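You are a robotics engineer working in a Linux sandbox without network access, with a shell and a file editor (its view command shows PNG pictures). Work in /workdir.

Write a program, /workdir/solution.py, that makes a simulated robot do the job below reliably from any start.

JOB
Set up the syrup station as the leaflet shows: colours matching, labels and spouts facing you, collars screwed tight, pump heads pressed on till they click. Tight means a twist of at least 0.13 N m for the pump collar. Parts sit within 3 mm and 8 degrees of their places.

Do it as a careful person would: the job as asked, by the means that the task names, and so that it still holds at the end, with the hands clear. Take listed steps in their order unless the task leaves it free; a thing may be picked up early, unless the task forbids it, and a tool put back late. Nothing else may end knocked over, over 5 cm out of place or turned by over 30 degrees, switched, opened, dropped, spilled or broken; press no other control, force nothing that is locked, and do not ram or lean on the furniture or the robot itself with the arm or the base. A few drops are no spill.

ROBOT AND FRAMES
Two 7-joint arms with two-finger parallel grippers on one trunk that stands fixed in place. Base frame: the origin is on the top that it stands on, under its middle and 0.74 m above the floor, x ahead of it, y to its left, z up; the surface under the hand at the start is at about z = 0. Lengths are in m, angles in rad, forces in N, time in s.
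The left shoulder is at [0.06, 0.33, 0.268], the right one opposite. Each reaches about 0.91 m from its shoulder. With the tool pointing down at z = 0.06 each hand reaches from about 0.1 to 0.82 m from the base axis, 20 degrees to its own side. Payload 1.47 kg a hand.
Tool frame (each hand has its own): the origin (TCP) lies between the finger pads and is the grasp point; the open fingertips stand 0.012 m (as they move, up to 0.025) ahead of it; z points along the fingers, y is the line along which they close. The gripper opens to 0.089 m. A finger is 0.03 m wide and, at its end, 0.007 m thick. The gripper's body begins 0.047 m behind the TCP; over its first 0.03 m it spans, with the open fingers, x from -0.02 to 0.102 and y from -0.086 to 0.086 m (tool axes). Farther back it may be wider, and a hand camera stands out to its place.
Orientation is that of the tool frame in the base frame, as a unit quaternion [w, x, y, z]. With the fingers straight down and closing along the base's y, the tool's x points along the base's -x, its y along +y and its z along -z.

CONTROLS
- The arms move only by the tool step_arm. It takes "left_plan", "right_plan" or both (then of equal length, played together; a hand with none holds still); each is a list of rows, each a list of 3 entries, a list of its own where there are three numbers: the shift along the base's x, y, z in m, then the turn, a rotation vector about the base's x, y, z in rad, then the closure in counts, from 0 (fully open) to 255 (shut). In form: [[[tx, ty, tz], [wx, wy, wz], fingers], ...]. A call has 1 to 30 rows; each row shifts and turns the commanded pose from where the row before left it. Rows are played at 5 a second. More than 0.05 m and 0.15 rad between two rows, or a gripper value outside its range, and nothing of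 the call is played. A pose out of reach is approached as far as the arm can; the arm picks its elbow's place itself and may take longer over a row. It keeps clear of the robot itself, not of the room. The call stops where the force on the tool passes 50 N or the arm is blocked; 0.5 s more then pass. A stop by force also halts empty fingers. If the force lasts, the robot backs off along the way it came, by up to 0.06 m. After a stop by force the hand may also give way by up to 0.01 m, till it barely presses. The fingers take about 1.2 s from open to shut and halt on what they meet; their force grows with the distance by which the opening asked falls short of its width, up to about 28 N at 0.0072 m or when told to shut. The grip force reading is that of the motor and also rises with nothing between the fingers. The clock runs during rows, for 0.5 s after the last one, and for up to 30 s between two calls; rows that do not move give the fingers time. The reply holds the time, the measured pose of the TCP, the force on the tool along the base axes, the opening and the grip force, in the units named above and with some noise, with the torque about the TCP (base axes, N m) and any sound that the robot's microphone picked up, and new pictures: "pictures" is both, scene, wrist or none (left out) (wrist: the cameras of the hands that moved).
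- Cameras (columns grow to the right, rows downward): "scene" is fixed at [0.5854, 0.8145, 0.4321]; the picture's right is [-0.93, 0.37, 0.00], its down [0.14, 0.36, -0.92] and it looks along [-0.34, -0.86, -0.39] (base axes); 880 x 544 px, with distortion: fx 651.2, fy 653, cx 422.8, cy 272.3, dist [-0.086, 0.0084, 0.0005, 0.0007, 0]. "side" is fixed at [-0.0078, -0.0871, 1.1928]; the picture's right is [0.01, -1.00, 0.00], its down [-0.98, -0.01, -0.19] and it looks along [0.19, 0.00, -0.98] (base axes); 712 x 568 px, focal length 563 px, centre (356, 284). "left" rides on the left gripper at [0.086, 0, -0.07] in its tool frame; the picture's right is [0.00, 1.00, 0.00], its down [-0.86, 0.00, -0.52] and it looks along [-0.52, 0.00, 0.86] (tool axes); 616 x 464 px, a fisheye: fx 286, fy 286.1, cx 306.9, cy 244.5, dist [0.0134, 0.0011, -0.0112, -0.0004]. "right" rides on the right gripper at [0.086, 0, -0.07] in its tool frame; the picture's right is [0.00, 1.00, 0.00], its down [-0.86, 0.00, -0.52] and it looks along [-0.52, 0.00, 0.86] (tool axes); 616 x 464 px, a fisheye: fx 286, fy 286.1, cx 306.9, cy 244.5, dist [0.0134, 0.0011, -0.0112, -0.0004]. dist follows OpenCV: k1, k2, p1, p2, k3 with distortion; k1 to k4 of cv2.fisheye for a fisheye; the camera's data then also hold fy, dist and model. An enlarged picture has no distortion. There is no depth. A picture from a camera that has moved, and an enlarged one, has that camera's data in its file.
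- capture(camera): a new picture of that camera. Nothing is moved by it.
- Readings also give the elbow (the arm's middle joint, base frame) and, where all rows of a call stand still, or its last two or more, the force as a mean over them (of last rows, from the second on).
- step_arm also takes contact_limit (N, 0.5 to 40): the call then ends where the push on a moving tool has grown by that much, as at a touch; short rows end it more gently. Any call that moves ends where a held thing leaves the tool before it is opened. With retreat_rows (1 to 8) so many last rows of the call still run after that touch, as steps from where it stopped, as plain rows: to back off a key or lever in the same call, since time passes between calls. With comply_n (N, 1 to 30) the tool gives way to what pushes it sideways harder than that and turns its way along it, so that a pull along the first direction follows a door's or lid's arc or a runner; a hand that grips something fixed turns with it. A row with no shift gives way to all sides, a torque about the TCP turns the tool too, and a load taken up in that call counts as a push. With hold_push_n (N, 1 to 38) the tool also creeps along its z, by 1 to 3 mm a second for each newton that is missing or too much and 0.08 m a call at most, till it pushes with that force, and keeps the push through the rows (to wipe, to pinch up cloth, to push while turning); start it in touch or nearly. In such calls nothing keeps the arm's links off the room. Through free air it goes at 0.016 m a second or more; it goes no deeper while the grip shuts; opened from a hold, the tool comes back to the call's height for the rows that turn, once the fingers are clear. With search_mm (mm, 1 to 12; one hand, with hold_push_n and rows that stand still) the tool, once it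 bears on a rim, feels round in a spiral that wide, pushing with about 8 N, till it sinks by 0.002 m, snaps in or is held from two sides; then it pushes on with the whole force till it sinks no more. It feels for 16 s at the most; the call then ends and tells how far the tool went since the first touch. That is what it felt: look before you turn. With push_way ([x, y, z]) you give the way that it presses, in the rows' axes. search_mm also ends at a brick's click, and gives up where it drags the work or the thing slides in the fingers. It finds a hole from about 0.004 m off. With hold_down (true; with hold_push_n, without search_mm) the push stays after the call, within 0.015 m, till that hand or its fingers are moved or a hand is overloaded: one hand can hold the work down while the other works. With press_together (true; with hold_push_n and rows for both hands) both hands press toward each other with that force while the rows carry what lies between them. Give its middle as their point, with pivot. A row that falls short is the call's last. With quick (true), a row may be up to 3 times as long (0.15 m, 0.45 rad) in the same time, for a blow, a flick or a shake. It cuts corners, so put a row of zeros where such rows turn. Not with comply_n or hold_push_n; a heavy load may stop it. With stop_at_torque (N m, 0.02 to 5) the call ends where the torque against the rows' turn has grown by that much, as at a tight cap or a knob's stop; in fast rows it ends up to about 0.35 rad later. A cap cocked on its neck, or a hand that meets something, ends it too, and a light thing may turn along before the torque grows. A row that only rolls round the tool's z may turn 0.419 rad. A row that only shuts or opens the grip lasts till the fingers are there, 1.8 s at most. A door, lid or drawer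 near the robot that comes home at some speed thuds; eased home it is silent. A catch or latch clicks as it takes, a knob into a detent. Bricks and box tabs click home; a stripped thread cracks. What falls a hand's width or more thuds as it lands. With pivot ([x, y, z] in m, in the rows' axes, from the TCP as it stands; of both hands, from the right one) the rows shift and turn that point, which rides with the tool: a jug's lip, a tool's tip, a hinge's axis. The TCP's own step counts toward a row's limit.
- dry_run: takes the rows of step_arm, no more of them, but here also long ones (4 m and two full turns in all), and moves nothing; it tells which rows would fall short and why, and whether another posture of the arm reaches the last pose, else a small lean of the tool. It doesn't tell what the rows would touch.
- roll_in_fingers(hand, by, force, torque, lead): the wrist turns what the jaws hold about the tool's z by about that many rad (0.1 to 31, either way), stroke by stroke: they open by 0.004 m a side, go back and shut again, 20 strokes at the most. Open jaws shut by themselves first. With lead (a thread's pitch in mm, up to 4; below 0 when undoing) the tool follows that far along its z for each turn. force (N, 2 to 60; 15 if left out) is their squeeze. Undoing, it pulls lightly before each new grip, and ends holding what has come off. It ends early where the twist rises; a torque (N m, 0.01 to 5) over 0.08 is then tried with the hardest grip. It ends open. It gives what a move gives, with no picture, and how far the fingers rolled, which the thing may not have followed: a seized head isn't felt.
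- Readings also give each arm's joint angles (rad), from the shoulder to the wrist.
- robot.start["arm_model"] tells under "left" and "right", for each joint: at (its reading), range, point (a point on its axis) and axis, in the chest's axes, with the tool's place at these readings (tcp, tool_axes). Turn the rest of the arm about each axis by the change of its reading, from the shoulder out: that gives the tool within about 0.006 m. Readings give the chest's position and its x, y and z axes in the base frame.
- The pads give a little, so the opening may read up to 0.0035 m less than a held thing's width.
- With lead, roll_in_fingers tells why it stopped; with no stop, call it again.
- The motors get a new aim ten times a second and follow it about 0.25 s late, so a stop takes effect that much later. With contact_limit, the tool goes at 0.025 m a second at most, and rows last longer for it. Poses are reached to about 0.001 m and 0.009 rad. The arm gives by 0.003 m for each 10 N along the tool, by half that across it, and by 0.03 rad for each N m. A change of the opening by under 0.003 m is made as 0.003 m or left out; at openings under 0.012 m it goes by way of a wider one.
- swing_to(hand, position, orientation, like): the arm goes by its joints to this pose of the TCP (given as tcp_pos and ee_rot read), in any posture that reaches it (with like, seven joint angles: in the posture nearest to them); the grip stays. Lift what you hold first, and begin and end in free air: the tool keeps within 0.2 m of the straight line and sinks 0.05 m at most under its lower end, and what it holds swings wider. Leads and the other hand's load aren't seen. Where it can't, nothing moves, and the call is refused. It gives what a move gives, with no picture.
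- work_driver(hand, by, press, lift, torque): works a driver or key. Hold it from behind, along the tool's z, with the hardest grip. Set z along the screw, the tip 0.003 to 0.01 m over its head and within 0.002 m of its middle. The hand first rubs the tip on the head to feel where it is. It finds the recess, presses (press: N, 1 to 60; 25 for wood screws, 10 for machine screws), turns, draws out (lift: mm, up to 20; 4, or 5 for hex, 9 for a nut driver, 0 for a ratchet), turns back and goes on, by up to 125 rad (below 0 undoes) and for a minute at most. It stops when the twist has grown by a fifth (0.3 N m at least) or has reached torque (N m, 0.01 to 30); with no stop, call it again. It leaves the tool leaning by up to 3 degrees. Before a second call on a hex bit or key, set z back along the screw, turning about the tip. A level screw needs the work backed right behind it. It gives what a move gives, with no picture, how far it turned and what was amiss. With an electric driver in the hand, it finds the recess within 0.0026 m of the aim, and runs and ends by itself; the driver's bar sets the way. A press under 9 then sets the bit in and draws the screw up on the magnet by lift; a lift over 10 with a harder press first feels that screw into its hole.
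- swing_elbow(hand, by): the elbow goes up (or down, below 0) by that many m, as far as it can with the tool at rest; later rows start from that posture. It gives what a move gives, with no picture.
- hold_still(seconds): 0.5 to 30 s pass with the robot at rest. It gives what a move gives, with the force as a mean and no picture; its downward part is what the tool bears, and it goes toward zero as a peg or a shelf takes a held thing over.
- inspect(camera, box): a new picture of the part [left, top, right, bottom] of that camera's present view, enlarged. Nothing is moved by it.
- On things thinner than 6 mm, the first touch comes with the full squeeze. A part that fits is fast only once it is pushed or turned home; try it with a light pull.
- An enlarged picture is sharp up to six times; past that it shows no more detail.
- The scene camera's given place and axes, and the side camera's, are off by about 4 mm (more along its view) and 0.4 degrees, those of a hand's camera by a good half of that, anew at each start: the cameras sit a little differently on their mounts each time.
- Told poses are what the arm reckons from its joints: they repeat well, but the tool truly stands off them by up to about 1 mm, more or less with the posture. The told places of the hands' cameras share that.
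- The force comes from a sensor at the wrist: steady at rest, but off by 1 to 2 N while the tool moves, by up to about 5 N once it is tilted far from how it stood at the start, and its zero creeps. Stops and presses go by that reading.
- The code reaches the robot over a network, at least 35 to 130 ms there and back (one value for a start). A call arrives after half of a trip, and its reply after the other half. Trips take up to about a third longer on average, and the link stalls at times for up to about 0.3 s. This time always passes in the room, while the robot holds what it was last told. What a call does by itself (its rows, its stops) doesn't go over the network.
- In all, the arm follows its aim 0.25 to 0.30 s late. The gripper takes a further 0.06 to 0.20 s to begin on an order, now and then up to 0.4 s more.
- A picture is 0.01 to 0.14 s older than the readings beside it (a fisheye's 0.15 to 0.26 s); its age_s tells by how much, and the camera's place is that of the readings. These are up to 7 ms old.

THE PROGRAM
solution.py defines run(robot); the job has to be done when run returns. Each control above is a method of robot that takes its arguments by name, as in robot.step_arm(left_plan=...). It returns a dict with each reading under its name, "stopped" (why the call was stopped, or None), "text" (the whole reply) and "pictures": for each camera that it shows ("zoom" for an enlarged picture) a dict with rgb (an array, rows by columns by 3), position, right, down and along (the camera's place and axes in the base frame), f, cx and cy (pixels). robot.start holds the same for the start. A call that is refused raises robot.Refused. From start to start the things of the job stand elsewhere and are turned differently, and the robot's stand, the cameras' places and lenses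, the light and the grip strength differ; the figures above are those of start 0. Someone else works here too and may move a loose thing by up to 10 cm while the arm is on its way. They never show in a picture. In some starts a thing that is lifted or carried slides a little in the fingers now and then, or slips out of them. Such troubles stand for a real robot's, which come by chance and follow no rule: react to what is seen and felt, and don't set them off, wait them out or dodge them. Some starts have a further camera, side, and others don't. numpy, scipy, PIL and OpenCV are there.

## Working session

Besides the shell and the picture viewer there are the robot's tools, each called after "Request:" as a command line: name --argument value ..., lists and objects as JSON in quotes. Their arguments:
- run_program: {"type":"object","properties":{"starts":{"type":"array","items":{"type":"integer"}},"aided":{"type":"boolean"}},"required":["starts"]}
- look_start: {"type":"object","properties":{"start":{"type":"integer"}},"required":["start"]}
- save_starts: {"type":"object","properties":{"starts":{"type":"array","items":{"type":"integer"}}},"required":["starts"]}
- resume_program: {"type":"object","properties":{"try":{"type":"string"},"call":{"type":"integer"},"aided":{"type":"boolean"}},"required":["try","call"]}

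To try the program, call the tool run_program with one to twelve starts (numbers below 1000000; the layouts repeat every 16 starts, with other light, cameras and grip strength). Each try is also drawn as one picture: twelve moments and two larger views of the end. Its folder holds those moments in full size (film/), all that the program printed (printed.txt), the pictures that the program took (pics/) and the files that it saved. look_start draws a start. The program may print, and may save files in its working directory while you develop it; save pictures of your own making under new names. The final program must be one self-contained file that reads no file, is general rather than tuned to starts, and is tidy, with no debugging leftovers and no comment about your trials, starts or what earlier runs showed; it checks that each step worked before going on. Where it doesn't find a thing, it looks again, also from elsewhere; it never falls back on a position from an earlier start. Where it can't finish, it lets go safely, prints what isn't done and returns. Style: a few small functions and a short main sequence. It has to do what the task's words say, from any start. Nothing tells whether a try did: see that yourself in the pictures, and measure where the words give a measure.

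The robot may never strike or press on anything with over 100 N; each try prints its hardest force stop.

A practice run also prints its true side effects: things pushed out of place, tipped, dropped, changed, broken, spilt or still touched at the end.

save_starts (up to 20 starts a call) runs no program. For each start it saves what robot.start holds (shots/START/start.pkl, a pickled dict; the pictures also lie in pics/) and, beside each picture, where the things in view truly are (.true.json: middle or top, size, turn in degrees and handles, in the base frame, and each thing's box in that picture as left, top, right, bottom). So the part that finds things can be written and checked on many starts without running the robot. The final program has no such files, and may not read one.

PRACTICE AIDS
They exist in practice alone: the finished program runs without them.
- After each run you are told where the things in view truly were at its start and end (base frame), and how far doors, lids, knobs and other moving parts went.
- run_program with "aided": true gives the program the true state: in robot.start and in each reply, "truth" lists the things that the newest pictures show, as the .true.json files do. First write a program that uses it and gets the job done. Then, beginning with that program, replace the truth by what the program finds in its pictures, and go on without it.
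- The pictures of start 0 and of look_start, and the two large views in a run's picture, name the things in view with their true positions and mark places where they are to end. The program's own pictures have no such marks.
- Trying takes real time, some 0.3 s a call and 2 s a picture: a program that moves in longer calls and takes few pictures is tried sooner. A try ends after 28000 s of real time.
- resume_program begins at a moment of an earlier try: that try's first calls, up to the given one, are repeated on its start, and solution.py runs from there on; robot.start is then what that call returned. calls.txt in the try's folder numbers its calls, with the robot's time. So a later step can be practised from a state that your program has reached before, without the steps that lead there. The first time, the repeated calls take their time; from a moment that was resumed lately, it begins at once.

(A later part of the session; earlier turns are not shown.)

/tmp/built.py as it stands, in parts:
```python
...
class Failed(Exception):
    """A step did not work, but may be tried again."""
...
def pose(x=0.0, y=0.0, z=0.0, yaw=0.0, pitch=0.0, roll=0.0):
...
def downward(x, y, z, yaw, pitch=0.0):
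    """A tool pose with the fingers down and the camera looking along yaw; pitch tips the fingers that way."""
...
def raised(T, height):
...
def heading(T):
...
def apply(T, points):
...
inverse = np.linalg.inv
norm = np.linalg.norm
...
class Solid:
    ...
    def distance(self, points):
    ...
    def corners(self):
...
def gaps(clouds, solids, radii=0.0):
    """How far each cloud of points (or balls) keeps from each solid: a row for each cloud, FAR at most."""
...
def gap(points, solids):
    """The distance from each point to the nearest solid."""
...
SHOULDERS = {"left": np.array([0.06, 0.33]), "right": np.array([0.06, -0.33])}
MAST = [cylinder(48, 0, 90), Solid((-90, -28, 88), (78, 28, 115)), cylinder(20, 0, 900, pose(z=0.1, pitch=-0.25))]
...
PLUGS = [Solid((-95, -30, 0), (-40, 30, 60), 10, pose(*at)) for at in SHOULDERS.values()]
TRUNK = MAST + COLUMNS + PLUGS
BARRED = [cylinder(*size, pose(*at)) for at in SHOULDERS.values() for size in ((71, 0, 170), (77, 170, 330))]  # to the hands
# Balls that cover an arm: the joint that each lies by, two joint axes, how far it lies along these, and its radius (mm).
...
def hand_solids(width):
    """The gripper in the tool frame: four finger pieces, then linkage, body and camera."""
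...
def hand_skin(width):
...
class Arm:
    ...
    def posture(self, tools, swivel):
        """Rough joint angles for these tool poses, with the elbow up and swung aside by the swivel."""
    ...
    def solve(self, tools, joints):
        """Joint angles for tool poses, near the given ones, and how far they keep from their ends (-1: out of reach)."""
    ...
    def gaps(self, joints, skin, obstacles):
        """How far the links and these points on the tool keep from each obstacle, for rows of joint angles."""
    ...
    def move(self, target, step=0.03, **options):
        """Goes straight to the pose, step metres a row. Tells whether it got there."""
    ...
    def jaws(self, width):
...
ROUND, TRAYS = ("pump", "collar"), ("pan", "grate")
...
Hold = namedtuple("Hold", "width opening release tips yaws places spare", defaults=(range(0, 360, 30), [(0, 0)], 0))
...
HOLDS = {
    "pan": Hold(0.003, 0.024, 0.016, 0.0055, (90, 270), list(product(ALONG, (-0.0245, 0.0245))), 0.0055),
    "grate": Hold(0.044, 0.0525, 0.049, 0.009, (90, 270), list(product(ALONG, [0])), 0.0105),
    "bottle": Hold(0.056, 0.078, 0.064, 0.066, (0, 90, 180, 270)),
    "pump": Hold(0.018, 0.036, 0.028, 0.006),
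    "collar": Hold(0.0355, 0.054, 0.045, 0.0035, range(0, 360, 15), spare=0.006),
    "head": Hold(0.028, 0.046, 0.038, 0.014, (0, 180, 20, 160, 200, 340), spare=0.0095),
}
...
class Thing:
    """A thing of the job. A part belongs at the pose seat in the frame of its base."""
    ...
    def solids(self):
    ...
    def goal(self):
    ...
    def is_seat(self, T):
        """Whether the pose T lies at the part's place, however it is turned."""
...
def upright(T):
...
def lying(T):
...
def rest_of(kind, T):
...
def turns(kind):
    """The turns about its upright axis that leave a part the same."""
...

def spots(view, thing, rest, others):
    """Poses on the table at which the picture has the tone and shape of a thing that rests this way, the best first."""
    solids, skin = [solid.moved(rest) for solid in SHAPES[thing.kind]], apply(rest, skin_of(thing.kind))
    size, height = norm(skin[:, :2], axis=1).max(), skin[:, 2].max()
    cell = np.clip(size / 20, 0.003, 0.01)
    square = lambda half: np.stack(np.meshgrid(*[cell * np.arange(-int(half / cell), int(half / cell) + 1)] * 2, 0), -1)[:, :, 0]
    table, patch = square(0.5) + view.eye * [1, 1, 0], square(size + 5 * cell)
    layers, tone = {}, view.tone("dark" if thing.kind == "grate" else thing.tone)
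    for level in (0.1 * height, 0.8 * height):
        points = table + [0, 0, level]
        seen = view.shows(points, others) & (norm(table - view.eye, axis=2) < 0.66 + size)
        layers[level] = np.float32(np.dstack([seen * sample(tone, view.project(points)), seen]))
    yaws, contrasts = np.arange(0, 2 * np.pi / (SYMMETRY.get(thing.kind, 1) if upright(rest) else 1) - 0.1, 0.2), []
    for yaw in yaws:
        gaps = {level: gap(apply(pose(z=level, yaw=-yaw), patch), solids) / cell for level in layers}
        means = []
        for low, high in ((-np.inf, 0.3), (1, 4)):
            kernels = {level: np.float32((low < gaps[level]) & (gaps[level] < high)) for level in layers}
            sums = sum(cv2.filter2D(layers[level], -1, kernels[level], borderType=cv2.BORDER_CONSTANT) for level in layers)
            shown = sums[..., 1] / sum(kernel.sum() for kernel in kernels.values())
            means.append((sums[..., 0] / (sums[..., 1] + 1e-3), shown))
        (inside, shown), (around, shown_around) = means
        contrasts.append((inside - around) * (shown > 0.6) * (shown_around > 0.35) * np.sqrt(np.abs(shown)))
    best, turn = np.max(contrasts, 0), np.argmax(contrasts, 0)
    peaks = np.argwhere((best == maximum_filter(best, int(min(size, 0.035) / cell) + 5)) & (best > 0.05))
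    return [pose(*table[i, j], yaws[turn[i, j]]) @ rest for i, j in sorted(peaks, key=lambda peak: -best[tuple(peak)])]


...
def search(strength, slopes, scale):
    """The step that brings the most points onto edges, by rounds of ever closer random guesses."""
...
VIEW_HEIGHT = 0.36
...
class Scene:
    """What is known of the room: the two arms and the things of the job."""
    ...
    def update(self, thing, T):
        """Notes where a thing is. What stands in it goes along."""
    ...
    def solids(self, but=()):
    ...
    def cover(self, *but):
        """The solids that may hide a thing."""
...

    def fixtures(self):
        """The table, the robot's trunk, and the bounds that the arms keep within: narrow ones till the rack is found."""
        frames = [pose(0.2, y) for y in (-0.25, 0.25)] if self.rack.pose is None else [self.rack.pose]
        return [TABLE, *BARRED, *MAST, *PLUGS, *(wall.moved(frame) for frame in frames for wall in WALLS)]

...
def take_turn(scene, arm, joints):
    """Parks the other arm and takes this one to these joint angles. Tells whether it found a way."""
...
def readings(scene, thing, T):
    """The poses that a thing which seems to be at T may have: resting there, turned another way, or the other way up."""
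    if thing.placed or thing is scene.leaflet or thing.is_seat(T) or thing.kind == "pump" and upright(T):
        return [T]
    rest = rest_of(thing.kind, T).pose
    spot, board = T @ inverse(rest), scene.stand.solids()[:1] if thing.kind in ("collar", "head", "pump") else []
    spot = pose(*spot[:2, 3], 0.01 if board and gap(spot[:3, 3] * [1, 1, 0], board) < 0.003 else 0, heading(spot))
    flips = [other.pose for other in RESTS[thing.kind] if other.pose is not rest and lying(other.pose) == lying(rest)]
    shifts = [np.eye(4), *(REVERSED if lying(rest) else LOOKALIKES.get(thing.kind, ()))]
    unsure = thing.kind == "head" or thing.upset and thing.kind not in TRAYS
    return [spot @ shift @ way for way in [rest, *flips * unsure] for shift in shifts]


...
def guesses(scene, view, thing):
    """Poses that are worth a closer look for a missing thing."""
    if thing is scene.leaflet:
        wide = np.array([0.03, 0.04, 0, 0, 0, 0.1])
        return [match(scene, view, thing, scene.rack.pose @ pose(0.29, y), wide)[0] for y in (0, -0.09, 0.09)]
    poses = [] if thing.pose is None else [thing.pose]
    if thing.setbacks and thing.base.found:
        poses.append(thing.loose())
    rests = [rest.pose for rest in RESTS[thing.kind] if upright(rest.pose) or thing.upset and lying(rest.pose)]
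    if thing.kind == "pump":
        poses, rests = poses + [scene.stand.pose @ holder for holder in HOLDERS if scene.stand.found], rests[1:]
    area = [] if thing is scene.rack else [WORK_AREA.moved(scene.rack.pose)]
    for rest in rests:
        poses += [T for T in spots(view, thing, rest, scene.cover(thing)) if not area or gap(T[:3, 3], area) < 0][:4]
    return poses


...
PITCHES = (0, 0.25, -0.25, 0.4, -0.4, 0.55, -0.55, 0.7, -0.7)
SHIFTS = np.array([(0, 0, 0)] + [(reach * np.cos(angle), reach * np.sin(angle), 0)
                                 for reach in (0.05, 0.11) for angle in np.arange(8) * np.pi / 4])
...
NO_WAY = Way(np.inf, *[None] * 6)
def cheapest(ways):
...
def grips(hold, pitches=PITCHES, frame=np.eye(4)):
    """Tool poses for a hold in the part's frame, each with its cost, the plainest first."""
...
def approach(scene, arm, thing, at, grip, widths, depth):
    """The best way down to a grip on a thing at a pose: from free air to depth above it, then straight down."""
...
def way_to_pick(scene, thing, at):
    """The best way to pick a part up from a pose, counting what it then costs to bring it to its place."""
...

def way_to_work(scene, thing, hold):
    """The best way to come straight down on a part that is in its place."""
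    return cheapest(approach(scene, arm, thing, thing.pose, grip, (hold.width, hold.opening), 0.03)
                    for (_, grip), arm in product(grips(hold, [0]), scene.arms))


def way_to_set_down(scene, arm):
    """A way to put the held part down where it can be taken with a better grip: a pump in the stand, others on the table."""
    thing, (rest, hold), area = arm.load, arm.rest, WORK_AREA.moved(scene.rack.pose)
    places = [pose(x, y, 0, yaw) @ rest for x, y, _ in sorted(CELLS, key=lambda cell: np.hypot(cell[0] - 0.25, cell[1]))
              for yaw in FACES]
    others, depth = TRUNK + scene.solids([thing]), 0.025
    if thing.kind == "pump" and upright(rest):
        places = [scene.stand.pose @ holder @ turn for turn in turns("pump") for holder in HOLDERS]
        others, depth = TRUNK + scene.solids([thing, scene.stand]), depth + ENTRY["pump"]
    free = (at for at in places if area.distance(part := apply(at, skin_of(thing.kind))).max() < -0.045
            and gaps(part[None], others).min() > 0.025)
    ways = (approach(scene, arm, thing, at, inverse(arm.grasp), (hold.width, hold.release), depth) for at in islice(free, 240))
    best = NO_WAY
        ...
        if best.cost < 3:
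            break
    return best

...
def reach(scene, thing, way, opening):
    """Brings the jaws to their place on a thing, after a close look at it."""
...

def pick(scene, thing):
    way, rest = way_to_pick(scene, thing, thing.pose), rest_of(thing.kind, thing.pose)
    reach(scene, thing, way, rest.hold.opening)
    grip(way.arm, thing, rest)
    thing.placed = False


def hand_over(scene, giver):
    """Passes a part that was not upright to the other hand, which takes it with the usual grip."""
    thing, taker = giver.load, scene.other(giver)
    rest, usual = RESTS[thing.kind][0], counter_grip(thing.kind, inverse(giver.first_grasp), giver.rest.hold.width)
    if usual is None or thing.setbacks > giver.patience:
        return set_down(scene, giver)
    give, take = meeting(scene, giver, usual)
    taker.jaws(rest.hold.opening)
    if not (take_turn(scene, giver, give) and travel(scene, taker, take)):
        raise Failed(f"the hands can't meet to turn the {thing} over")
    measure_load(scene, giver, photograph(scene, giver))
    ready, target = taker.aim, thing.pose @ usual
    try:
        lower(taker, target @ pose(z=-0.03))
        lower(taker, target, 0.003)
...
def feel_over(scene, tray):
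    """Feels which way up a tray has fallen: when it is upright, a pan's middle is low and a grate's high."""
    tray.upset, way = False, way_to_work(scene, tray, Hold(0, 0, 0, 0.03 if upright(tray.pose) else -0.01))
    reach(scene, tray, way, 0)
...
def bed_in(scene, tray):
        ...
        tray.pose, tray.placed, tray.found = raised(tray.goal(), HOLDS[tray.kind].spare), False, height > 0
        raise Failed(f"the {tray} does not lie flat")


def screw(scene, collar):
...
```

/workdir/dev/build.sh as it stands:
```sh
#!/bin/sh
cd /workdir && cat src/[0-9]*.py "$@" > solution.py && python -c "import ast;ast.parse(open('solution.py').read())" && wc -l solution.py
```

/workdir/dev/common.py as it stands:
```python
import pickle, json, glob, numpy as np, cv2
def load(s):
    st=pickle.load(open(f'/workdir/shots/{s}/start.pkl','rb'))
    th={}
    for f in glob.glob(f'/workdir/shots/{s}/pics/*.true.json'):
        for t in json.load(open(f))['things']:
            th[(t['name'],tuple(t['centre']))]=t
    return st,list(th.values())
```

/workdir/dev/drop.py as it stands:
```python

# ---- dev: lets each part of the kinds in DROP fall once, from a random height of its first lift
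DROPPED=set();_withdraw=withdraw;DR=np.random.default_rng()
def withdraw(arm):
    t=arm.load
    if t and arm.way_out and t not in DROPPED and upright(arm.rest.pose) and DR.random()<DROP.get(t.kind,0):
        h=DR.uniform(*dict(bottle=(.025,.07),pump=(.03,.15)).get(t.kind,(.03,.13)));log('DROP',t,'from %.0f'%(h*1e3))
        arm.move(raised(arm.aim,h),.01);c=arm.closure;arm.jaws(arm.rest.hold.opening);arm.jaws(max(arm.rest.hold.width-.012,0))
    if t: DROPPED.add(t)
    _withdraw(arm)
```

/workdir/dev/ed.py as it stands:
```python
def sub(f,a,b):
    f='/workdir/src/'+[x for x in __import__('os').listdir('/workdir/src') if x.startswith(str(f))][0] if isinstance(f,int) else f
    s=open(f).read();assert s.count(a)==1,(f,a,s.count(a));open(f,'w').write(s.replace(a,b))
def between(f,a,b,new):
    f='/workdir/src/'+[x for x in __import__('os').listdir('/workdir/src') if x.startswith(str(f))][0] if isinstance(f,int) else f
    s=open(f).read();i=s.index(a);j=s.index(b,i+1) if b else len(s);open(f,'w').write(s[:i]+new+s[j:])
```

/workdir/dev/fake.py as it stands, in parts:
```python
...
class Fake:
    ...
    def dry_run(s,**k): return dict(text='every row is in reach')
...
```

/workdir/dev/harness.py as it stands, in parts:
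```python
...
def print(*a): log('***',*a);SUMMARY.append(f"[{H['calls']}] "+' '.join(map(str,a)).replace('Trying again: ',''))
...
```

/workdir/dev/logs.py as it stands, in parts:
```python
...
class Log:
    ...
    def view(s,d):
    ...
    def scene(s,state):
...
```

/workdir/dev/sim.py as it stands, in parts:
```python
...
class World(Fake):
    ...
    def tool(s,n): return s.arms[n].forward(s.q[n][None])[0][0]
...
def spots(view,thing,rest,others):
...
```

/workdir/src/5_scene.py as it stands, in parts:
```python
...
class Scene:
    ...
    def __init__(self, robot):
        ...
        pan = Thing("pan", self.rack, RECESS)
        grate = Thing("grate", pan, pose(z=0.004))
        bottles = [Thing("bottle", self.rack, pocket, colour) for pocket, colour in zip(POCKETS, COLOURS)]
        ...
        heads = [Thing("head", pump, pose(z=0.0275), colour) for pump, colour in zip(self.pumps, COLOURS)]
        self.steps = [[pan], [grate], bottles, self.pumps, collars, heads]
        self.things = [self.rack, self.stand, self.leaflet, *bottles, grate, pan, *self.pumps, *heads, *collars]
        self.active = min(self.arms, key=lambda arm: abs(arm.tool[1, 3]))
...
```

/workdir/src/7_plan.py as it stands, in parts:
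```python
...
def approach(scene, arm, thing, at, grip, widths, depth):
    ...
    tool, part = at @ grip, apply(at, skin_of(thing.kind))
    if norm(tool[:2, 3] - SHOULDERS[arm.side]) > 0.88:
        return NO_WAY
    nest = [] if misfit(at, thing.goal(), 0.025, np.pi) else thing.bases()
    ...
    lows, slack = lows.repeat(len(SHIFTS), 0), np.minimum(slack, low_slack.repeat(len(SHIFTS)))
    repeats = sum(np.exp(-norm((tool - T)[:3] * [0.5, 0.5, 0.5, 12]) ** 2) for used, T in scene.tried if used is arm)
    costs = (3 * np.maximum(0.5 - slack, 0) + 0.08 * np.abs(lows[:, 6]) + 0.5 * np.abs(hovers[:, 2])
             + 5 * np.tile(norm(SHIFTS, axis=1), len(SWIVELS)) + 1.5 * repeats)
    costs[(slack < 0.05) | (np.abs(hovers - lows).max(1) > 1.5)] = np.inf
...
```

```bash
. /workdir/dev/env; cd /workdir; cat > /tmp/exp.py <<'E'

def run(robot):
    import re
    F=open('out.txt','w')
    S=Scene(robot);left,arm=S.arms
    for a in S.arms: a.move(raised(a.tool,max(VIEW_HEIGHT-a.tool[2,3],0)))
    S.update(S.rack,pose(0.312,0.25))
    arm.jaws(0.046)
    def goto(T):
        T=T[None];best=None
        for sw in (0,.5,-.5):
            j,s=arm.solve(T,arm.posture(T,sw))
            if s[0]>0.1 and take_turn(S,arm,j[0]): return True
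        print('no way',file=F);return False
    def dry(T,label):
        top=raised(T,0.12)
        rows=[]
        for A,B in ((arm.aim,top),(top,T)):
            n=4 if A is arm.aim else 6
            sh=(B[:3,3]-A[:3,3])/n;sp=Rotation.from_matrix(B[:3,:3]@A[:3,:3].T).as_rotvec()/n
            rows+=[[sh.tolist(),sp.tolist(),arm.closure]]*n
        t=robot.dry_run(right_plan=rows)['text']
        m=re.search(r"short: (.*?) \((row \d+: .*?); short by ([\d.]+) m",t)
        print(label,'OK' if 'every row' in t else ' '.join((m.group(1)[:7],m.group(2)[-8:],m.group(3))) if m else t[:200],file=F,flush=True)
    yaw0=np.arctan2(0.41,-0.64)
    print('check',downward(0,0,0,yaw0,.7)[:3,:3].round(2).tolist(),file=F)
    if goto(downward(0.2,0.15,0.26,yaw0,0.55)):
        for x,y in ((0.1115,0.2336),(0.14,0.2),(0.2,0.15),(0.3,0.1),(0.45,0.0)):
            for p in (0.7,0.6,0.5):
                T=downward(x,y,0.0424,yaw0,p)
                dry(T,f'{x} {y} p{p} camz {apply(T,hand_solids(.046)[-1].corners())[:,2].min()*1e3:.0f} mine {gap(apply(T,hand_skin(0.046)),BARRED).min()*1e3:.0f}')
    a=np.radians(-65)
    for off in (0,30,45,60):
        if goto(downward(0.2,0.15,0.26,a+np.pi+np.radians(off),0.3)):
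            for p in (0,0.25,0.4,0.55):
                for r in (0.085,0.092,0.1,0.11,0.12,0.13):
                    T=downward(0.06+r*np.cos(a),0.33+r*np.sin(a),0.04,a+np.pi+np.radians(off),p)
                    mine=gap(apply(T,hand_skin(0.046)),BARRED).min()
                    if -0.014<mine<0.012: dry(T,f'off{off} p{p} r{r} mine {mine*1e3:.0f}')
E
dev/build.sh /tmp/exp.py
```

```text
1700 solution.py
```

Request:
run_program --starts '[13]' --aided true

```text
start 13: the program ran to its end; ended at 27 s after 70 calls; force stops 0; side effects: none; picture: runs/031_start13/film.png
truly, at the start (base frame, m): drip pan middle [0.2, 0.566, 0.008], turned -88.0 degrees; drip grate middle [0.277, 0.57, 0.01], turned -90.0 degrees; small grenadine bottle middle [0.353, 0.476, 0.061], turned -86.0 degrees; syrup pump middle [0.335, 0.031, 0.076], turned -98.0 degrees; small mint bottle middle [0.446, 0.394, 0.061], turned 180.0 degrees; syrup pump middle [0.325, -0.043, 0.076], turned -98.0 degrees; small lemon bottle middle [0.479, 0.605, 0.061], turned 24.0 degrees; syrup pump middle [0.314, -0.118, 0.076], turned -98.0 degrees; pump collar middle [0.093, 0.418, 0.009], turned -151.0 degrees; pump head middle [0.292, -0.245, 0.014], turned -91.0 degrees; pump collar middle [0.183, 0.167, 0.009], turned 18.0 degrees; pump head middle [0.082, 0.244, 0.014], turned -103.0 degrees; pump collar middle [0.076, 0.069, 0.009], turned -23.0 degrees; pump head middle [0.039, 0.139, 0.014], turned -89.0 degrees; pump stand middle [0.26, -0.034, 0.05], turned -98.0 degrees; syrup rack middle [0.312, 0.25, 0.021], turned -90.0 degrees
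truly, at the end (base frame, m): drip pan middle [0.2, 0.566, 0.008], turned -88.0 degrees; drip grate middle [0.277, 0.57, 0.01], turned -90.0 degrees; small grenadine bottle middle [0.353, 0.476, 0.061], turned -86.0 degrees; syrup pump middle [0.335, 0.031, 0.076], turned -98.0 degrees; small mint bottle middle [0.446, 0.394, 0.061], turned 180.0 degrees; syrup pump middle [0.325, -0.043, 0.076], turned -98.0 degrees; small lemon bottle middle [0.479, 0.605, 0.061], turned 24.0 degrees; syrup pump middle [0.314, -0.118, 0.076], turned -98.0 degrees; pump collar middle [0.093, 0.418, 0.009], turned -151.0 degrees; pump head middle [0.292, -0.245, 0.014], turned -91.0 degrees; pump collar middle [0.183, 0.167, 0.009], turned 18.0 degrees; pump head middle [0.082, 0.244, 0.014], turned -103.0 degrees; pump collar middle [0.076, 0.069, 0.009], turned -23.0 degrees; pump head middle [0.039, 0.139, 0.014], turned -89.0 degrees; syrup rack middle [0.312, 0.25, 0.021], turned -90.0 degrees; pump stand middle [0.26, -0.034, 0.05], turned -98.0 degrees
```

```bash
cd /workdir; cat runs/031_start13/out.txt
```

```text
check [[0.64, -0.54, -0.54], [-0.41, -0.84, 0.35], [-0.64, 0.0, -0.76]]
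0.1115 0.2336 p0.7 camz 16 mine 2 row 8,  t's body 0.019
0.1115 0.2336 p0.6 camz 28 mine 3 row 8,  t's body 0.02
0.1115 0.2336 p0.5 camz 41 mine 4 row 8,  t's body 0.02
0.14 0.2 p0.7 camz 16 mine 46 OK
0.14 0.2 p0.6 camz 28 mine 47 OK
0.14 0.2 p0.5 camz 41 mine 48 OK
0.2 0.15 p0.7 camz 16 mine 123 OK
0.2 0.15 p0.6 camz 28 mine 124 OK
0.2 0.15 p0.5 camz 41 mine 125 OK
0.3 0.1 p0.7 camz 16 mine 231 OK
0.3 0.1 p0.6 camz 28 mine 232 OK
0.3 0.1 p0.5 camz 41 mine 233 OK
0.45 0.0 p0.7 camz 16 mine 381 OK
0.45 0.0 p0.6 camz 28 mine 379 OK
0.45 0.0 p0.5 camz 41 mine 378 OK
off0 p0 r0.12 mine -11 row 4 ther arm 0.017
off0 p0 r0.13 mine -5 row 4 ther arm 0.005
off0 p0.25 r0.1 mine -7 row 4 ther arm 0.016
off0 p0.25 r0.11 mine 3 OK
off0 p0.4 r0.085 mine -7 row 4 ther arm 0.018
off0 p0.4 r0.092 mine 0 row 4 ther arm 0.008
off0 p0.4 r0.1 mine 8 OK
off0 p0.55 r0.085 mine -6 row 7,  t's body 0.009
off0 p0.55 r0.092 mine 0 row 7,  t's body 0.007
off0 p0.55 r0.1 mine 8 OK
off30 p0 r0.12 mine -12 row 4 ther arm 0.018
off30 p0 r0.13 mine -5 row 4 ther arm 0.005
off30 p0.25 r0.1 mine -12 row 4 ther arm 0.021
off30 p0.25 r0.11 mine -2 row 4 ther arm 0.006
off30 p0.25 r0.12 mine 8 OK
off30 p0.4 r0.092 mine -12 row 4,  ther arm 0.015
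off30 p0.4 r0.1 mine -4 row 7,  t's body 0.009
off30 p0.4 r0.11 mine 6 OK
off30 p0.55 r0.092 mine -14 row 4,  t's body 0.011
off30 p0.55 r0.1 mine -6 row 7,  t's body 0.01
off30 p0.55 r0.11 mine 4 row 8,  t's body 0.02
off45 p0 r0.12 mine -6 row 4 ther arm 0.006
off45 p0 r0.13 mine 2 OK
off45 p0.25 r0.1 mine -10 row 4 ther arm 0.018
off45 p0.25 r0.11 mine -0 OK
off45 p0.25 r0.12 mine 9 OK
off45 p0.4 r0.1 mine -8 row 4,  ther arm 0.004
off45 p0.4 r0.11 mine 2 row 7,  t's body 0.005
off45 p0.4 r0.12 mine 12 OK
off45 p0.55 r0.1 mine -9 row 7,  t's body 0.01
off45 p0.55 r0.11 mine 0 row 7,  t's body 0.004
off45 p0.55 r0.12 mine 10 OK
off60 p0 r0.12 mine -10 row 4,  ther arm 0.007
off60 p0 r0.13 mine -1 row 10 t's body 0.01
off60 p0.25 r0.11 mine -8 row 4,  ther arm 0.004
off60 p0.25 r0.12 mine 0 row 10 t's body 0.014
off60 p0.25 r0.13 mine 9 OK
off60 p0.4 r0.1 mine -11 row 4,  ther arm 0.005
off60 p0.4 r0.11 mine -1 row 7,  t's body 0.004
off60 p0.4 r0.12 mine 7 row 10 t's body 0.007
off60 p0.55 r0.1 mine -11 row 7,  t's body 0.012
off60 p0.55 r0.11 mine -1 row 7,  t's body 0.004
off60 p0.55 r0.12 mine 9 OK
```

```bash
. /workdir/dev/env; cd /workdir; for r in runs/02[4-9]_*; do [ -f $r/log.txt ] && grep -B3 "slipped out" $r/log.txt | grep -v "Trying again\|==== adv\|^--" | cut -c1-130 | sed "s|^|${r#runs/} |" ; done | grep -v "locate\|load " | head -70
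```

```text
024_start1 [654 1154s] grip -> width 28.1 cpu 0.0
024_start1 [655 1156s] step_arm stopped: stopped in row 4 (left hand): the held thing left the tool heard: None [array([ 0.8,  0.2, -0.8])] 
024_start1 [655 1156s] *** The green head has slipped out of the jaws.
024_start3 [306 478s] grip -> width 56.0 cpu 0.0
024_start3 [307 479s] step_arm stopped: stopped in row 4 (left hand): the held thing left the tool heard: None [array([ 0.3,  0. , -1. ])] 
024_start3 [307 479s] *** The yellow bottle has slipped out of the jaws.
024_start7 [468 716s] grip -> width 35.9 cpu 0.0
024_start7 [470 720s] step_arm stopped: stopped in row 7 (left hand): the held thing left the tool heard: thud [array([0.1, 0.3, 0. ])] 
024_start7 [470 720s] *** The collar has slipped out of the jaws.
028_start11 [175 291s] grip -> width 2.9 cpu 0.0
028_start11 [177 294s] step_arm stopped: stopped in row 5 (right hand): the held thing left the tool heard: None [array([-0.2,  0.2, -0.1])] 
028_start11 [177 294s] *** The pan has slipped out of the jaws.
028_start11 [426 861s] step_arm stopped: stopped in row 25 (right hand): the held thing left the tool heard: thud [array([ 0.2, -0.1,  0.2])] 
028_start11 [426 861s] *** The pan has slipped out of the jaws.
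028_start5 [188 304s] grip -> width 56.5 cpu 0.0
028_start5 [190 306s] step_arm stopped: stopped in row 1 (left hand): the held thing left the tool heard: None [array([0.1, 0.4, 0.2])] 
028_start5 [190 306s] *** The red bottle has slipped out of the jaws.
028_start5 [703 1220s] SWING off by 0.27
028_start5 [703 1220s] swing_to stopped: stopped (right hand): the held thing left the tool heard: thud [] 
028_start5 [703 1220s] *** The green head has slipped out of the jaws.
029_start11 [875 1470s] step_arm stopped: stopped in row 25 (right hand): the held thing left the tool heard: thud [array([ 0.4, -0.5,  0.7])]
029_start11 [875 1470s] *** The yellow head has slipped out of the jaws.
029_start12 [813 1363s] grip -> width 27.9 cpu 0.0
029_start12 [815 1367s] step_arm stopped: stopped in row 8 (right hand): the held thing left the tool heard: thud [array([-0.1, -0.2,  0.6])] 
029_start12 [815 1367s] *** The yellow head has slipped out of the jaws.
029_start15 [94 144s] go_over pan l c1.5 pitch0 sw0.0 sh0 at [244.4 195.1  45.9]
029_start15 [96 148s] swing_to stopped: stopped (left hand): the held thing left the tool heard: thud [] 
029_start15 [96 148s] *** The pan has slipped out of the jaws.
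```

```bash
. /workdir/dev/env; cd /workdir; cat > /tmp/e.py <<'E'
import sys;sys.path.insert(0,'/workdir/dev')
from ed import *
sub(2,"for size in ((71, 0, 170), (77, 170, 330))]  # to the hands","for size in ((76, 0, 33), (71, 0, 170), (77, 170, 330))]")
sub(2,"BARRED = [","# The robot keeps its hands this far from its columns.\nBARRED = [")
sub(3,"(0, 180, 20, 160, 200, 340), spare=0.0095)","(0, 180, 15, 165, 195, 345, 30, 150, 210, 330), spare=0.0095)")
# ground
sub(5,'''    def fixtures(self):''','''    def ground(self, thing, points):
        """The height at which a thing would lie at these points: a small part may lie on the stand, the rack or the grate."""
        height, grate = np.zeros(points.shape[:-1]), self.steps[1][0]
        for support in (self.stand, self.rack, grate) if thing.kind in (*ROUND, "head") else ():
            for solid in support.solids()[:2] if support.found and (support is not grate or grate.placed) else ():
                over = solid.distance(points * [1, 1, 0] + solid.frame[:3, 3] * [0, 0, 1]) < 0.003
                height = np.maximum(height, over * solid.bounds[1, 2])
        return height

    def fixtures(self):''')
sub(4,'''def spots(view, thing, rest, others):
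    """Poses on the table at which''','''def spots(scene, view, thing, rest):
    """Poses on the table at which''')
sub(4,'''    layers, tone = {}, view.tone("dark" if thing.kind == "grate" else thing.tone)
''','''    table[..., 2] = scene.ground(thing, table)
    layers, tone, others = {}, view.tone("dark" if thing.kind == "grate" else thing.tone), scene.cover(thing)
''')
sub(6,"spots(view, thing, rest, scene.cover(thing))","spots(scene, view, thing, rest)")
between(6,"    spot, board = T @ inverse(rest)","    flips = [",'''    spot = T @ inverse(rest)
    spot = pose(*spot[:2, 3], scene.ground(thing, spot[:3, 3]), heading(spot))
''')
between(7,"def way_to_work(","def way_to_set_down(",'''def way_to_work(scene, thing, hold, pitch=0):
    """The best way to come down on a part where it is, without lifting it."""
    options = grips(hold, [pitch], inverse(rest_of(thing.kind, thing.pose).pose))
    return cheapest(approach(scene, arm, thing, thing.pose, grip, (hold.width, hold.opening), 0.03)
                    for (_, grip), arm in product(options, scene.arms))


def roomier(scene, thing):
    """A pose nearby to which a part can be slid and where it has more room; in the rack, that is its place."""
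    if thing.is_seat(thing.pose):
        return min((thing.goal() @ turn for turn in turns(thing.kind)), key=lambda T: norm(T - thing.pose))
    skin = thing.skin()
    others = [solid for solid in BARRED + MAST + PLUGS + scene.solids([thing]) if solid.bounds[1, 2] > skin[:, 2].min() + 0.003]
    room = lambda shift: np.sqrt(np.abs(gaps(skin + np.outer([0.3, 0.6, 1], shift)[:, None], others))).sum()
    return pose(*max(SHIFTS[1:9], key=room)) @ thing.pose


''')
between(8,"def pick(scene, thing):","def hand_over(",'''def pick(scene, thing):
    way, rest = way_to_pick(scene, thing, thing.pose), rest_of(thing.kind, thing.pose)
    if way.cost == np.inf and (thing.kind not in ("bottle", "pump") or lying(thing.pose)):
        return drag(scene, thing)
    reach(scene, thing, way, rest.hold.opening)
    grip(way.arm, thing, rest)
    thing.placed = False


def drag(scene, thing):
    """Slides a part that is hemmed in to where it has more room, with the shut fingertips on its top."""
    height = np.ptp(thing.skin()[:, 2])
    ways = (way_to_work(scene, thing, Hold(0, 0, 0, height + 0.008), pitch) for pitch in PITCHES)
    reach(scene, thing, way := next((way for way in ways if way.cost < np.inf), NO_WAY), 0)
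    arm, shift = way.arm, roomier(scene, thing) @ inverse(thing.pose)
    arm.move(raised(arm.aim, -height - 0.006), 0.001, contact_limit=3)
    arm.move(pose(z=-shift[2, 3]) @ shift @ arm.aim, 0.003, hold_push_n=4, push_way=[0, 0, -1])
    arm.aim, thing.pose, thing.found, thing.placed, thing.upset = arm.tool, shift @ thing.pose, False, False, True


''')
sub(8,"Hold(0, 0, 0, 0.03 if upright(tray.pose) else -0.01)","Hold(0, 0, 0, 0.03)")
sub(8,'''        raise Failed(f"the {tray} does not lie flat")
''','''        raise Failed(f"the {tray} does not lie flat")
    tray.pose = tray.goal()
''')
E
python /tmp/e.py; cat dev/sim.py dev/fake.py | head -150
```

```text
"""offline end-to-end run: kinematic fake + vision stubbed by truth. usage: sim.py verbose layouts..."""
from fake import *
import time,builtins
np.set_printoptions(precision=2,suppress=True,linewidth=200)
g=module();G=type('G',(),{})();vars(G).update(g);globals().update({k:v for k,v in g.items() if not k.startswith('__')})
LAY=pickle.load(open('/workdir/dev/layouts.pkl','rb'))
class World(Fake):
    def __init__(s,n,lay=None):
        super().__init__(g,n);s.items=[[k,c,T.copy()] for k,c,T in lay or LAY[n]];s.held={};s.widths={};s.clock=0
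        cs=iter(COLOURS)
        for it in s.items:
            if it[0]=='head': it[1]=next(cs)
    def tool(s,n): return s.arms[n].forward(s.q[n][None])[0][0]
    def reply(s,**k):
        for n,(it,grasp) in s.held.items(): it[2]=s.tool(n)@grasp
        return super().reply(**k)
    def swing_to(s,hand,position,orientation,like):
        s.clock+=2+np.abs(np.array(like)-s.q[hand]).max();return super().swing_to(hand,position,orientation,like)
    def step_arm(s,**k):
        extra={};n=[n for n in s.arms if n+'_plan' in k][0];T=s.tool(n);c=k[n+'_plan'][0][2]
        under=[it for it in s.items if it[0] in TOPS and norm(it[2][:2,3]-T[:2,3])<.01 and s.w[n]<.002 and n not in s.held]
        top=max([it[2][2,3]+TOPS[it[0]]+.025 for it in under],default=-1)
        if 'search_mm' in k: k={n+'_plan':[[[0,0,-.003],[0,0,0],c]]}
        elif 'hold_push_n' in k:
            for it in under: it[2][2,3]=.1595;extra=dict(heard='snap')
            k={n+'_plan':[[[0,0,.1595+.0525-T[2,3]],[0,0,0],c]]}
        elif T[2,3]+sum(r[0][2] for r in k[n+'_plan'])<top: k={n+'_plan':[[[0,0,top-T[2,3]],[0,0,0],c]]};extra=dict(stopped='touch')
        super().step_arm(**k)
        for n in s.arms:
            if n+'_plan' not in k: continue
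            rows=k[n+'_plan'];s.clock+=.8+sum(max(.2,norm(r[0])/.025*('contact_limit' in k)) for r in rows);T=s.tool(n)
            if n in s.held:
                it=s.held[n][0];w=s.widths[n]
                if s.w[n]>w:
                    del s.held[n];rest=rest_of(it[0],it[2]).pose;hs=np.array(dict(pan=[0,.01],grate=[0,.014],pump=[.1,.132],collar=[0,.127],head=[0,.163]).get(it[0],[0,.01]))
                    if not s.held: it[2][2,3]=hs[np.abs(hs-it[2][2,3]).argmin()] if upright(rest) else rest[2,3]
                else: s.w[n]=w
            elif not np.any(rows[0][0]) and not np.any(rows[0][1]):
                tip=apply(T,np.array([[0,0,.018]]));d,it=min(((gap(apply(inverse(it[2]),tip),SHAPES[it[0]])[0],it) for it in s.items if it[0] in HOLDS),key=lambda x:x[0])
                w=HOLDS[it[0]].width if (inverse(it[2])@T)[2,2]<-.6 else rest_of(it[0],it[2]).hold.width
                if d<.012 and s.w[n]<w: s.held[n]=it,inverse(T)@it[2];s.w[n]=s.widths[n]=w
        return s.reply(**extra)
    def roll_in_fingers(s,hand,**k):
        T=s.tool(hand);s.clock+=60;it=min((it for it in s.items if it[0]=='collar'),key=lambda it:norm(it[2][:3,3]-T[:3,3]));d=it[2][2,3]-.121;it[2][2,3]-=d
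        s.step_arm(**{hand+'_plan':[[[0,0,-d],[0,0,0],100]]});return s.reply(stopped='the twist at the wrist rose to the torque asked for')
    def inspect(s,camera,box): return dict(pictures={'zoom':s.capture(camera)['pictures'][camera]})
W=None
def candidates(thing): return [it[2] for it in W.items if it[0]==thing.kind and it[1]==thing.colour]
def fit(views,thing,start,freedom,others=(),pivot=None,slop=None):
    n=SYMMETRY.get(thing.kind,1)*(30 if SYMMETRY.get(thing.kind)==12 else 1)
    for T in candidates(thing):
        if norm(T[:3,3]-start[:3,3])<max(3*freedom[0],.005) and (thing.placed or views[-1].shows(apply(T,skin_of(thing.kind)),others).mean()>.1):
            T=min((T@pose(yaw=y) for y in np.arange(n)*2*np.pi/n),key=lambda U:norm(U-start))
            if not misfit(T,start,1,.5): return T,.9,np.eye(4)
    return start,0.,np.eye(4)
def spots(view,thing,rest,others):
    out=[]
    for T in candidates(thing):
        if norm(T[:3,3]-view.eye)<.66 and view.shows(apply(T,skin_of(thing.kind)),others).mean()>.6:
            r=rest_of(thing.kind,T).pose
            if upright(rest) and abs(T[2,2])>.7: out.append(pose(*T[:2,3],0,heading(T)+(np.pi/2 if thing.kind=='bottle' else 0)))
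            elif r is rest: out.append(T)
    return out
def label_contrast(view,b,turn): return 1.3*any(it[0]=='bottle' and not misfit(it[2],b.pose@pose(yaw=turn),.02,.3) for it in W.items)-.2
g.update(is_dark=lambda view,T:any(it[0]=="grate" and norm(it[2][:2,3]-T[:2,3])<.03 for it in W.items),fit=fit,spots=spots,label_contrast=label_contrast)
def desc(w):
    if w.cost==np.inf: return 'NONE'
    T=w.at@w.grip;return f"{w.arm.side[0]} c{w.cost:.1f} p{np.degrees(np.arccos(min(1,-T[2,2]))):.0f} sw{w.joints[2]:.1f} sh{norm(w.hover[:2,3]-T[:2,3])*100:.0f} {T[:2,3]}"
OUT=[]
def go_over(S,t,w,*a):
    if VERB or w.cost>4.5: OUT.append(f'{t}: {desc(w)}')
    return G.go_over(S,t,w,*a)
def travel(S,a,q):
    ok=G.travel(S,a,q)
    if not ok and VERB: OUT.append(f'no travel {a.side} {a.joints} -> {q}')
    return ok
g['travel']=travel;g['go_over']=go_over;g['print']=lambda *a:OUT.append(' '.join(map(str,a)).replace('Trying again','!'))
def play(n,lay=None):
    global W;W=World(n,lay);t0=time.time();OUT.clear();g['viewpoints'].cache_clear()
    try: g['run'](W)
    finally: print(f'{n} cpu {time.time()-t0:.0f} calls {W.calls} sim {W.clock:.0f}',*OUT[:None if VERB else 8],sep='\n   ' if VERB else ' | ',flush=True)
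VERB=0
if __name__=='__main__':
    VERB=int(sys.argv[1])
    for n in sys.argv[2:]: play(int(n))
"""Kinematic stand-in for the robot, for testing planning logic offline."""
import sys,glob,pickle,numpy as np
sys.path.insert(0,'/workdir/dev')
from common import load
from scipy.spatial.transform import Rotation
def module(*extra):
    g={};src=''.join(open(f).read() for f in sorted(glob.glob('/workdir/src/[0-9]*.py'))+list(extra))
    open('/tmp/built.py','w').write(src)
    exec(compile(src,'/tmp/built.py','exec'),g);return g
class Fake:
    class Refused(Exception): pass
    def __init__(s,g,n,things=None):
        s.g=g;st,th=load(n%16);s.things=things or th;s.start=dict(st,truth=s.things)
        s.arms={k:g['Arm'](s,k) for k in('left','right')};s.q={k:a.joints.copy() for k,a in s.arms.items()};s.w={'left':.0888,'right':.0888};s.calls=0;s.path=0
    def reply(s,**k):
        r=dict(stopped=None,text='',truth=s.things,pictures={},time=0.);s.calls+=1
        for n,a in s.arms.items():
            T=a.forward(s.q[n][None])[0][0]
            r[n+'_tcp_pos']=T[:3,3];r[n+'_ee_rot']=np.roll(Rotation.from_matrix(T[:3,:3]).as_quat(),1);r[n+'_joint angles']=s.q[n].copy();r[n+'_gripper_width']=s.w[n];r[n+'_contact_force']=[0,0,0]
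        return dict(r,**k)
    def hold_still(s,seconds): return s.reply()
    def swing_to(s,hand,position,orientation,like):
        s.path+=np.abs(np.array(like)-s.q[hand]).max();s.q[hand]=np.array(like);return s.reply()
    def dry_run(s,**k): return dict(text='every row is in reach')
    def step_arm(s,**k):
        for n,a in s.arms.items():
            if n+'_plan' not in k: continue
            T=a.forward(s.q[n][None])[0][0]
            for d,w,c in k[n+'_plan']:
                T[:3,3]+=d;T[:3,:3]=Rotation.from_rotvec(w).as_matrix()@T[:3,:3];s.w[n]=.0888*(1-c/255)
            s.q[n]=a.solve(T[None],s.q[n][None])[0][0]
        return s.reply()
    def capture(s,camera):
        if camera not in s.arms: return s.reply()
        a=s.arms[camera];C=a.forward(s.q[camera][None])[0][0]@a.mount
        return s.reply(pictures={camera:dict(a.lens,right=C[:3,0],down=C[:3,1],along=C[:3,2],position=C[:3,3])})
    def inspect(s,camera,box): return s.reply(pictures={'zoom':{}})
```

```bash
. /workdir/dev/env; cd /workdir; cat > /tmp/e.py <<'E'
import sys;sys.path.insert(0,'/workdir/dev')
from ed import *
between(5,"    def ground(self","    def fixtures(",'''    def ground(self, thing, points):
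        """The height at which a thing would lie at these points: a small part may be on the stand, or have fallen on the rack."""
        supports = self.stand.solids()[:1]
        if thing.upset:
            supports = self.stand.solids()[:2] + self.rack.solids() + self.grate.solids()[:self.grate.placed]
        tops = [solid.bounds[1, 2] * (solid.distance(points * [1, 1, 0] + solid.frame[:3, 3] * [0, 0, 1]) < 0.003)
                for solid in supports if thing.kind in (*ROUND, "head")]
        return np.max([0 * points[..., 2], *tops], 0)

''')
sub(5,'''        grate = Thing("grate", pan, pose(z=0.004))''','''        self.grate = Thing("grate", pan, pose(z=0.004))''')
sub(5,"self.steps = [[pan], [grate],","self.steps = [[pan], [self.grate],")
sub(5,"*bottles, grate, pan,","*bottles, self.grate, pan,")
sub('/workdir/dev/sim.py',"def spots(view,thing,rest,others):\n    out=[]","def spots(scene,view,thing,rest):\n    out=[];others=scene.cover(thing)")
E
python /tmp/e.py; grep -n "spots(" dev/*.py | cut -c1-80; time python dev/sim.py 0 13 2 8 0 5 10 2>&1 | cut -c1-600
```

```text
dev/sim.py:56:def spots(scene,view,thing,rest):
dev/t_spots.py:13:                t0=time.time();sp=spots(v,Thing(k,c),oth);sp=[
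13 cpu 157 calls 2738 sim 2490 | collar: l c4.6 p32 sw0.0 sh5 [0.1  0.42] | collar: l c5.9 p32 sw0.0 sh5 [0.09 0.43] | collar: l c6.6 p32 sw0.0 sh5 [0.1  0.42] | collar: l c8.0 p32 sw0.0 sh5 [0.09 0.43] | collar: l c8.7 p32 sw0.0 sh5 [0.1  0.42] | collar: l c10.0 p32 sw0.0 sh5 [0.09 0.43] | collar: l c10.7 p32 sw0.0 sh5 [0.1  0.42] | collar: l c12.1 p32 sw0.0 sh5 [0.09 0.43]
2 cpu 69 calls 1054 sim 1174 | The syrup station is set up.
8 cpu 86 calls 1087 sim 1255 | pan: l c5.1 p14 sw0.0 sh0 [0.02 0.63] | grate: l c6.0 p14 sw0.0 sh0 [0.32 0.46] | The syrup station is set up.
0 cpu 45 calls 1074 sim 1229 | The syrup station is set up.
5 cpu 76 calls 1032 sim 1106 | The syrup station is set up.
10 cpu 47 calls 1087 sim 1273 | The syrup station is set up.
real	8m1.330s
user	7m55.884s
sys	0m0.254s
```

```bash
. /workdir/dev/env; cd /workdir; grep "go_over collar" runs/029_start13/log.txt | cut -c1-120; cat > /tmp/a.py <<'E'
import sys;sys.path.insert(0,'dev')
from logs import *
L=Log('029_start13');c=[k for k in L.states if 400<k<520][0]
S=L.scene(L.states[c]);h=min((t for t in S.things if t.kind=='collar'),key=lambda t:norm(t.pose[:2,3]-SHOULDERS['left']))
print(h.pose[:3,3]*1e3,norm(h.pose[:2,3]-SHOULDERS['left']))
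hold=HOLDS['collar'];hand=np.vstack([hand_skin(hold.width),hand_skin(hold.opening)])
out=[]
for cost,grip in grips(hold):
    P=apply(h.pose@grip,hand);T=h.pose@grip
    out.append((round(min(gap(P,BARRED[1:3]).min(),gap(P,BARRED[:1]).min())*1e3,1),round(gap(P,BARRED[1:3]).min()*1e3,1),round(np.degrees(np.arccos(-T[2,2]))),round(P[:,2].min()*1e3)))
print(sorted(out)[::-1][:12])
# the probe's cases
a=np.radians(-65)
for off,p,r,res in [(0,.55,.092,7),(0,.55,.1,0),(0,.4,.1,0),(30,.4,.11,0),(30,.55,.11,20),(30,.4,.1,9),(45,.4,.11,5),(45,.4,.12,0),(45,.55,.12,0),(45,.25,.11,0),(45,0,.13,0),(60,0,.13,10),(60,.25,.12,14),(60,.25,.13,0),(60,.4,.12,7),(60,.55,.12,0)]:
    T=downward(0.06+r*np.cos(a),0.33+r*np.sin(a),0.04,a+np.pi+np.radians(off),p);P=apply(T,hand_skin(.046));R=norm(P[:,:2]-SHOULDERS['left'],axis=1)
    print(off,p,r,'short',res,'min r by height',[int(R[(P[:,2]<z)].min()*1e3) if (P[:,2]<z).any() else None for z in(.02,.025,.03,.035,.04,.05,.06)])
E
python /tmp/a.py
```

```text
[458 674s] go_over collar r c1.0 pitch14 sw0.0 sh0 at [178.8 166.8  30.2]
[481 740s] go_over collar r c0.1 pitch14 sw0.0 sh0 at [348.5 335.4 157.2]
[502 765s] go_over collar l c0.3 pitch0 sw0.0 sh0 at [349.3 338.4 154.2]
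[525 855s] go_over collar r c1.0 pitch14 sw0.0 sh0 at [74.8 73.5 30.2]
[548 899s] go_over collar r c0.1 pitch14 sw0.0 sh0 at [342.8 253.4 157.2]
[568 922s] go_over collar l c0.2 pitch0 sw0.0 sh0 at [347.7 251.4 154.2]
[591 1012s] go_over collar l c3.6 pitch40 sw0.0 sh5 at [ 94.2 428.8  31.3]
[608 1040s] go_over collar l c0.0 pitch40 sw0.0 sh0 at [354.9 159.2 158.3]
[628 1064s] go_over collar r c0.0 pitch0 sw0.0 sh0 at [344.2 163.5 154.2]
[ 91.7 419.    0. ] 0.0944600585197472/tmp/a.py:10: RuntimeWarning: invalid value encountered in arccos
  out.append((round(min(gap(P,BARRED[1:3]).min(),gap(P,BARRED[:1]).min())*1e3,1),round(gap(P,BARRED[1:3]).min()*1e3,1),round(np.degrees(np.arccos(-T[2,2]))),round(P[:,2].min()*1e3)))
Traceback (most recent call last):
  File "/tmp/a.py", line 10, in <module>
    out.append((round(min(gap(P,BARRED[1:3]).min(),gap(P,BARRED[:1]).min())*1e3,1),round(gap(P,BARRED[1:3]).min()*1e3,1),round(np.degrees(np.arccos(-T[2,2]))),round(P[:,2].min()*1e3)))
                                                                                                                         ~~~~~^^^^^^^^^^^^^^^^^^^^^^^^^^^^^^^^
ValueError: cannot convert float NaN to integer
```

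```bash
. /workdir/dev/env; cd /workdir; sed -i 's/np.arccos(-T\[2,2\])/np.arccos(min(1,-T[2,2]))/' /tmp/a.py; python /tmp/a.py | sed 's/np.float64//g'
```

```text
[ 91.7 419.    0. ] 0.0944600585197472
[((2.1), (7.1), 40, 3), ((1.8), (6.8), 32, 3), ((1.8), (6.8), 23, 3), ((0.4), (5.4), 40, 3), ((0.1), (5.1), 23, 3), ((0.0), (5.0), 32, 3), ((-3.4), (1.6), 40, 3), ((-3.7), (1.3), 32, 3), ((-3.7), (1.3), 23, 3), ((-5.5), (-0.5), 40, 3), ((-6.1), (-1.1), 32, 3), ((-6.3), (-1.3), 23, 3)]
0 0.55 0.092 short 7 min r by height [85, 80, 71, 71, 71, 71, 71]
0 0.55 0.1 short 0 min r by height [93, 88, 78, 78, 78, 78, 78]
0 0.4 0.1 short 0 min r by height [96, 86, 80, 80, 80, 80, 80]
30 0.4 0.11 short 0 min r by height [92, 82, 76, 76, 76, 76, 76]
30 0.55 0.11 short 20 min r by height [89, 84, 74, 74, 74, 74, 74]
30 0.4 0.1 short 9 min r by height [83, 72, 67, 67, 67, 67, 67]
45 0.4 0.11 short 5 min r by height [86, 77, 72, 72, 72, 72, 72]
45 0.4 0.12 short 0 min r by height [96, 87, 82, 82, 82, 82, 82]
45 0.55 0.12 short 0 min r by height [93, 89, 81, 81, 81, 81, 81]
45 0.25 0.11 short 0 min r by height [84, 74, 74, 74, 74, 74, 74]
45 0 0.13 short 0 min r by height [98, 98, 95, 95, 95, 95, 95]
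60 0 0.13 short 10 min r by height [96, 96, 91, 91, 91, 91, 91]
60 0.25 0.12 short 14 min r by height [90, 83, 83, 80, 80, 80, 80]
60 0.25 0.13 short 0 min r by height [100, 93, 93, 90, 90, 90, 90]
60 0.4 0.12 short 7 min r by height [91, 85, 82, 82, 80, 80, 80]
60 0.55 0.12 short 0 min r by height [89, 86, 81, 81, 80, 80, 80]
```

```bash
. /workdir/dev/env; cd /workdir; cat > /tmp/e.py <<'E'
import sys;sys.path.insert(0,'/workdir/dev')
from ed import *
sub(2,"(76, 0, 33)","(73, 0, 50)")
sub(7,'''    if norm(tool[:2, 3] - SHOULDERS[arm.side]) > 0.88:
''','''    repeats = sum(np.exp(-norm((tool - T)[:3] * [0.5, 0.5, 0.5, 12]) ** 2) for used, T in scene.tried if used is arm)
    if repeats > 2.5 or norm(tool[:2, 3] - SHOULDERS[arm.side]) > 0.88:
''')
sub(7,'''    repeats = sum(np.exp(-norm((tool - T)[:3] * [0.5, 0.5, 0.5, 12]) ** 2) for used, T in scene.tried if used is arm)
    costs =''','''    costs =''')
E
python /tmp/e.py; time python dev/sim.py 1 13 2>&1 | cut -c1-100 | tail -22
```

```text
   pump: l c0.2 p0 sw0.0 sh0 [0.35 0.25]
   pump: l c0.0 p0 sw0.0 sh0 [ 0.31 -0.12]
   pump: l c0.0 p0 sw0.0 sh0 [0.35 0.16]
   collar: l c4.3 p40 sw0.0 sh5 [0.1  0.43]
   collar: l c0.0 p40 sw0.0 sh0 [0.36 0.34]
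   collar: l c0.7 p0 sw0.0 sh0 [0.35 0.34]
   collar: r c0.3 p0 sw0.0 sh0 [0.18 0.17]
   collar: r c0.0 p0 sw0.0 sh0 [0.35 0.25]
   collar: l c0.2 p0 sw0.0 sh0 [0.35 0.25]
   collar: r c0.9 p14 sw0.0 sh0 [0.08 0.07]
   collar: r c0.0 p14 sw0.0 sh0 [0.35 0.16]
   collar: l c0.0 p0 sw0.0 sh0 [0.35 0.16]
   red head: l c0.1 p0 sw0.0 sh0 [ 0.31 -0.25]
   red head: l c0.0 p0 sw0.0 sh0 [0.35 0.34]
   red head: l c0.5 p0 sw0.0 sh0 [0.35 0.34]
   green head: r c3.3 p32 sw0.0 sh5 [0.11 0.23]
   green head: r c0.1 p32 sw0.0 sh0 [0.35 0.25]
   green head: l c0.0 p0 sw0.0 sh0 [0.35 0.25]
   yellow head: r c0.3 p0 sw0.0 sh0 [0.06 0.14]
   yellow head: r c0.0 p0 sw0.0 sh0 [0.35 0.16]
   yellow head: l c0.0 p0 sw0.0 sh0 [0.35 0.16]
   The syrup station is set up.
real	0m51.159s
user	0m50.871s
sys	0m0.085s
```

```bash
. /workdir/dev/env; cd /workdir; cp -r src bak/src_032; sed -i 's/get(t.kind,(.03,.13))/get(t.kind,(.04,.19))/' dev/drop.py; echo 'DROP=dict(pan=.25,grate=.25,bottle=.12,pump=.25,collar=.45,head=.75);LIMIT=4200' > /tmp/exp.py; dev/build.sh dev/harness.py dev/drop.py /tmp/exp.py
```

```text
1827 solution.py
```

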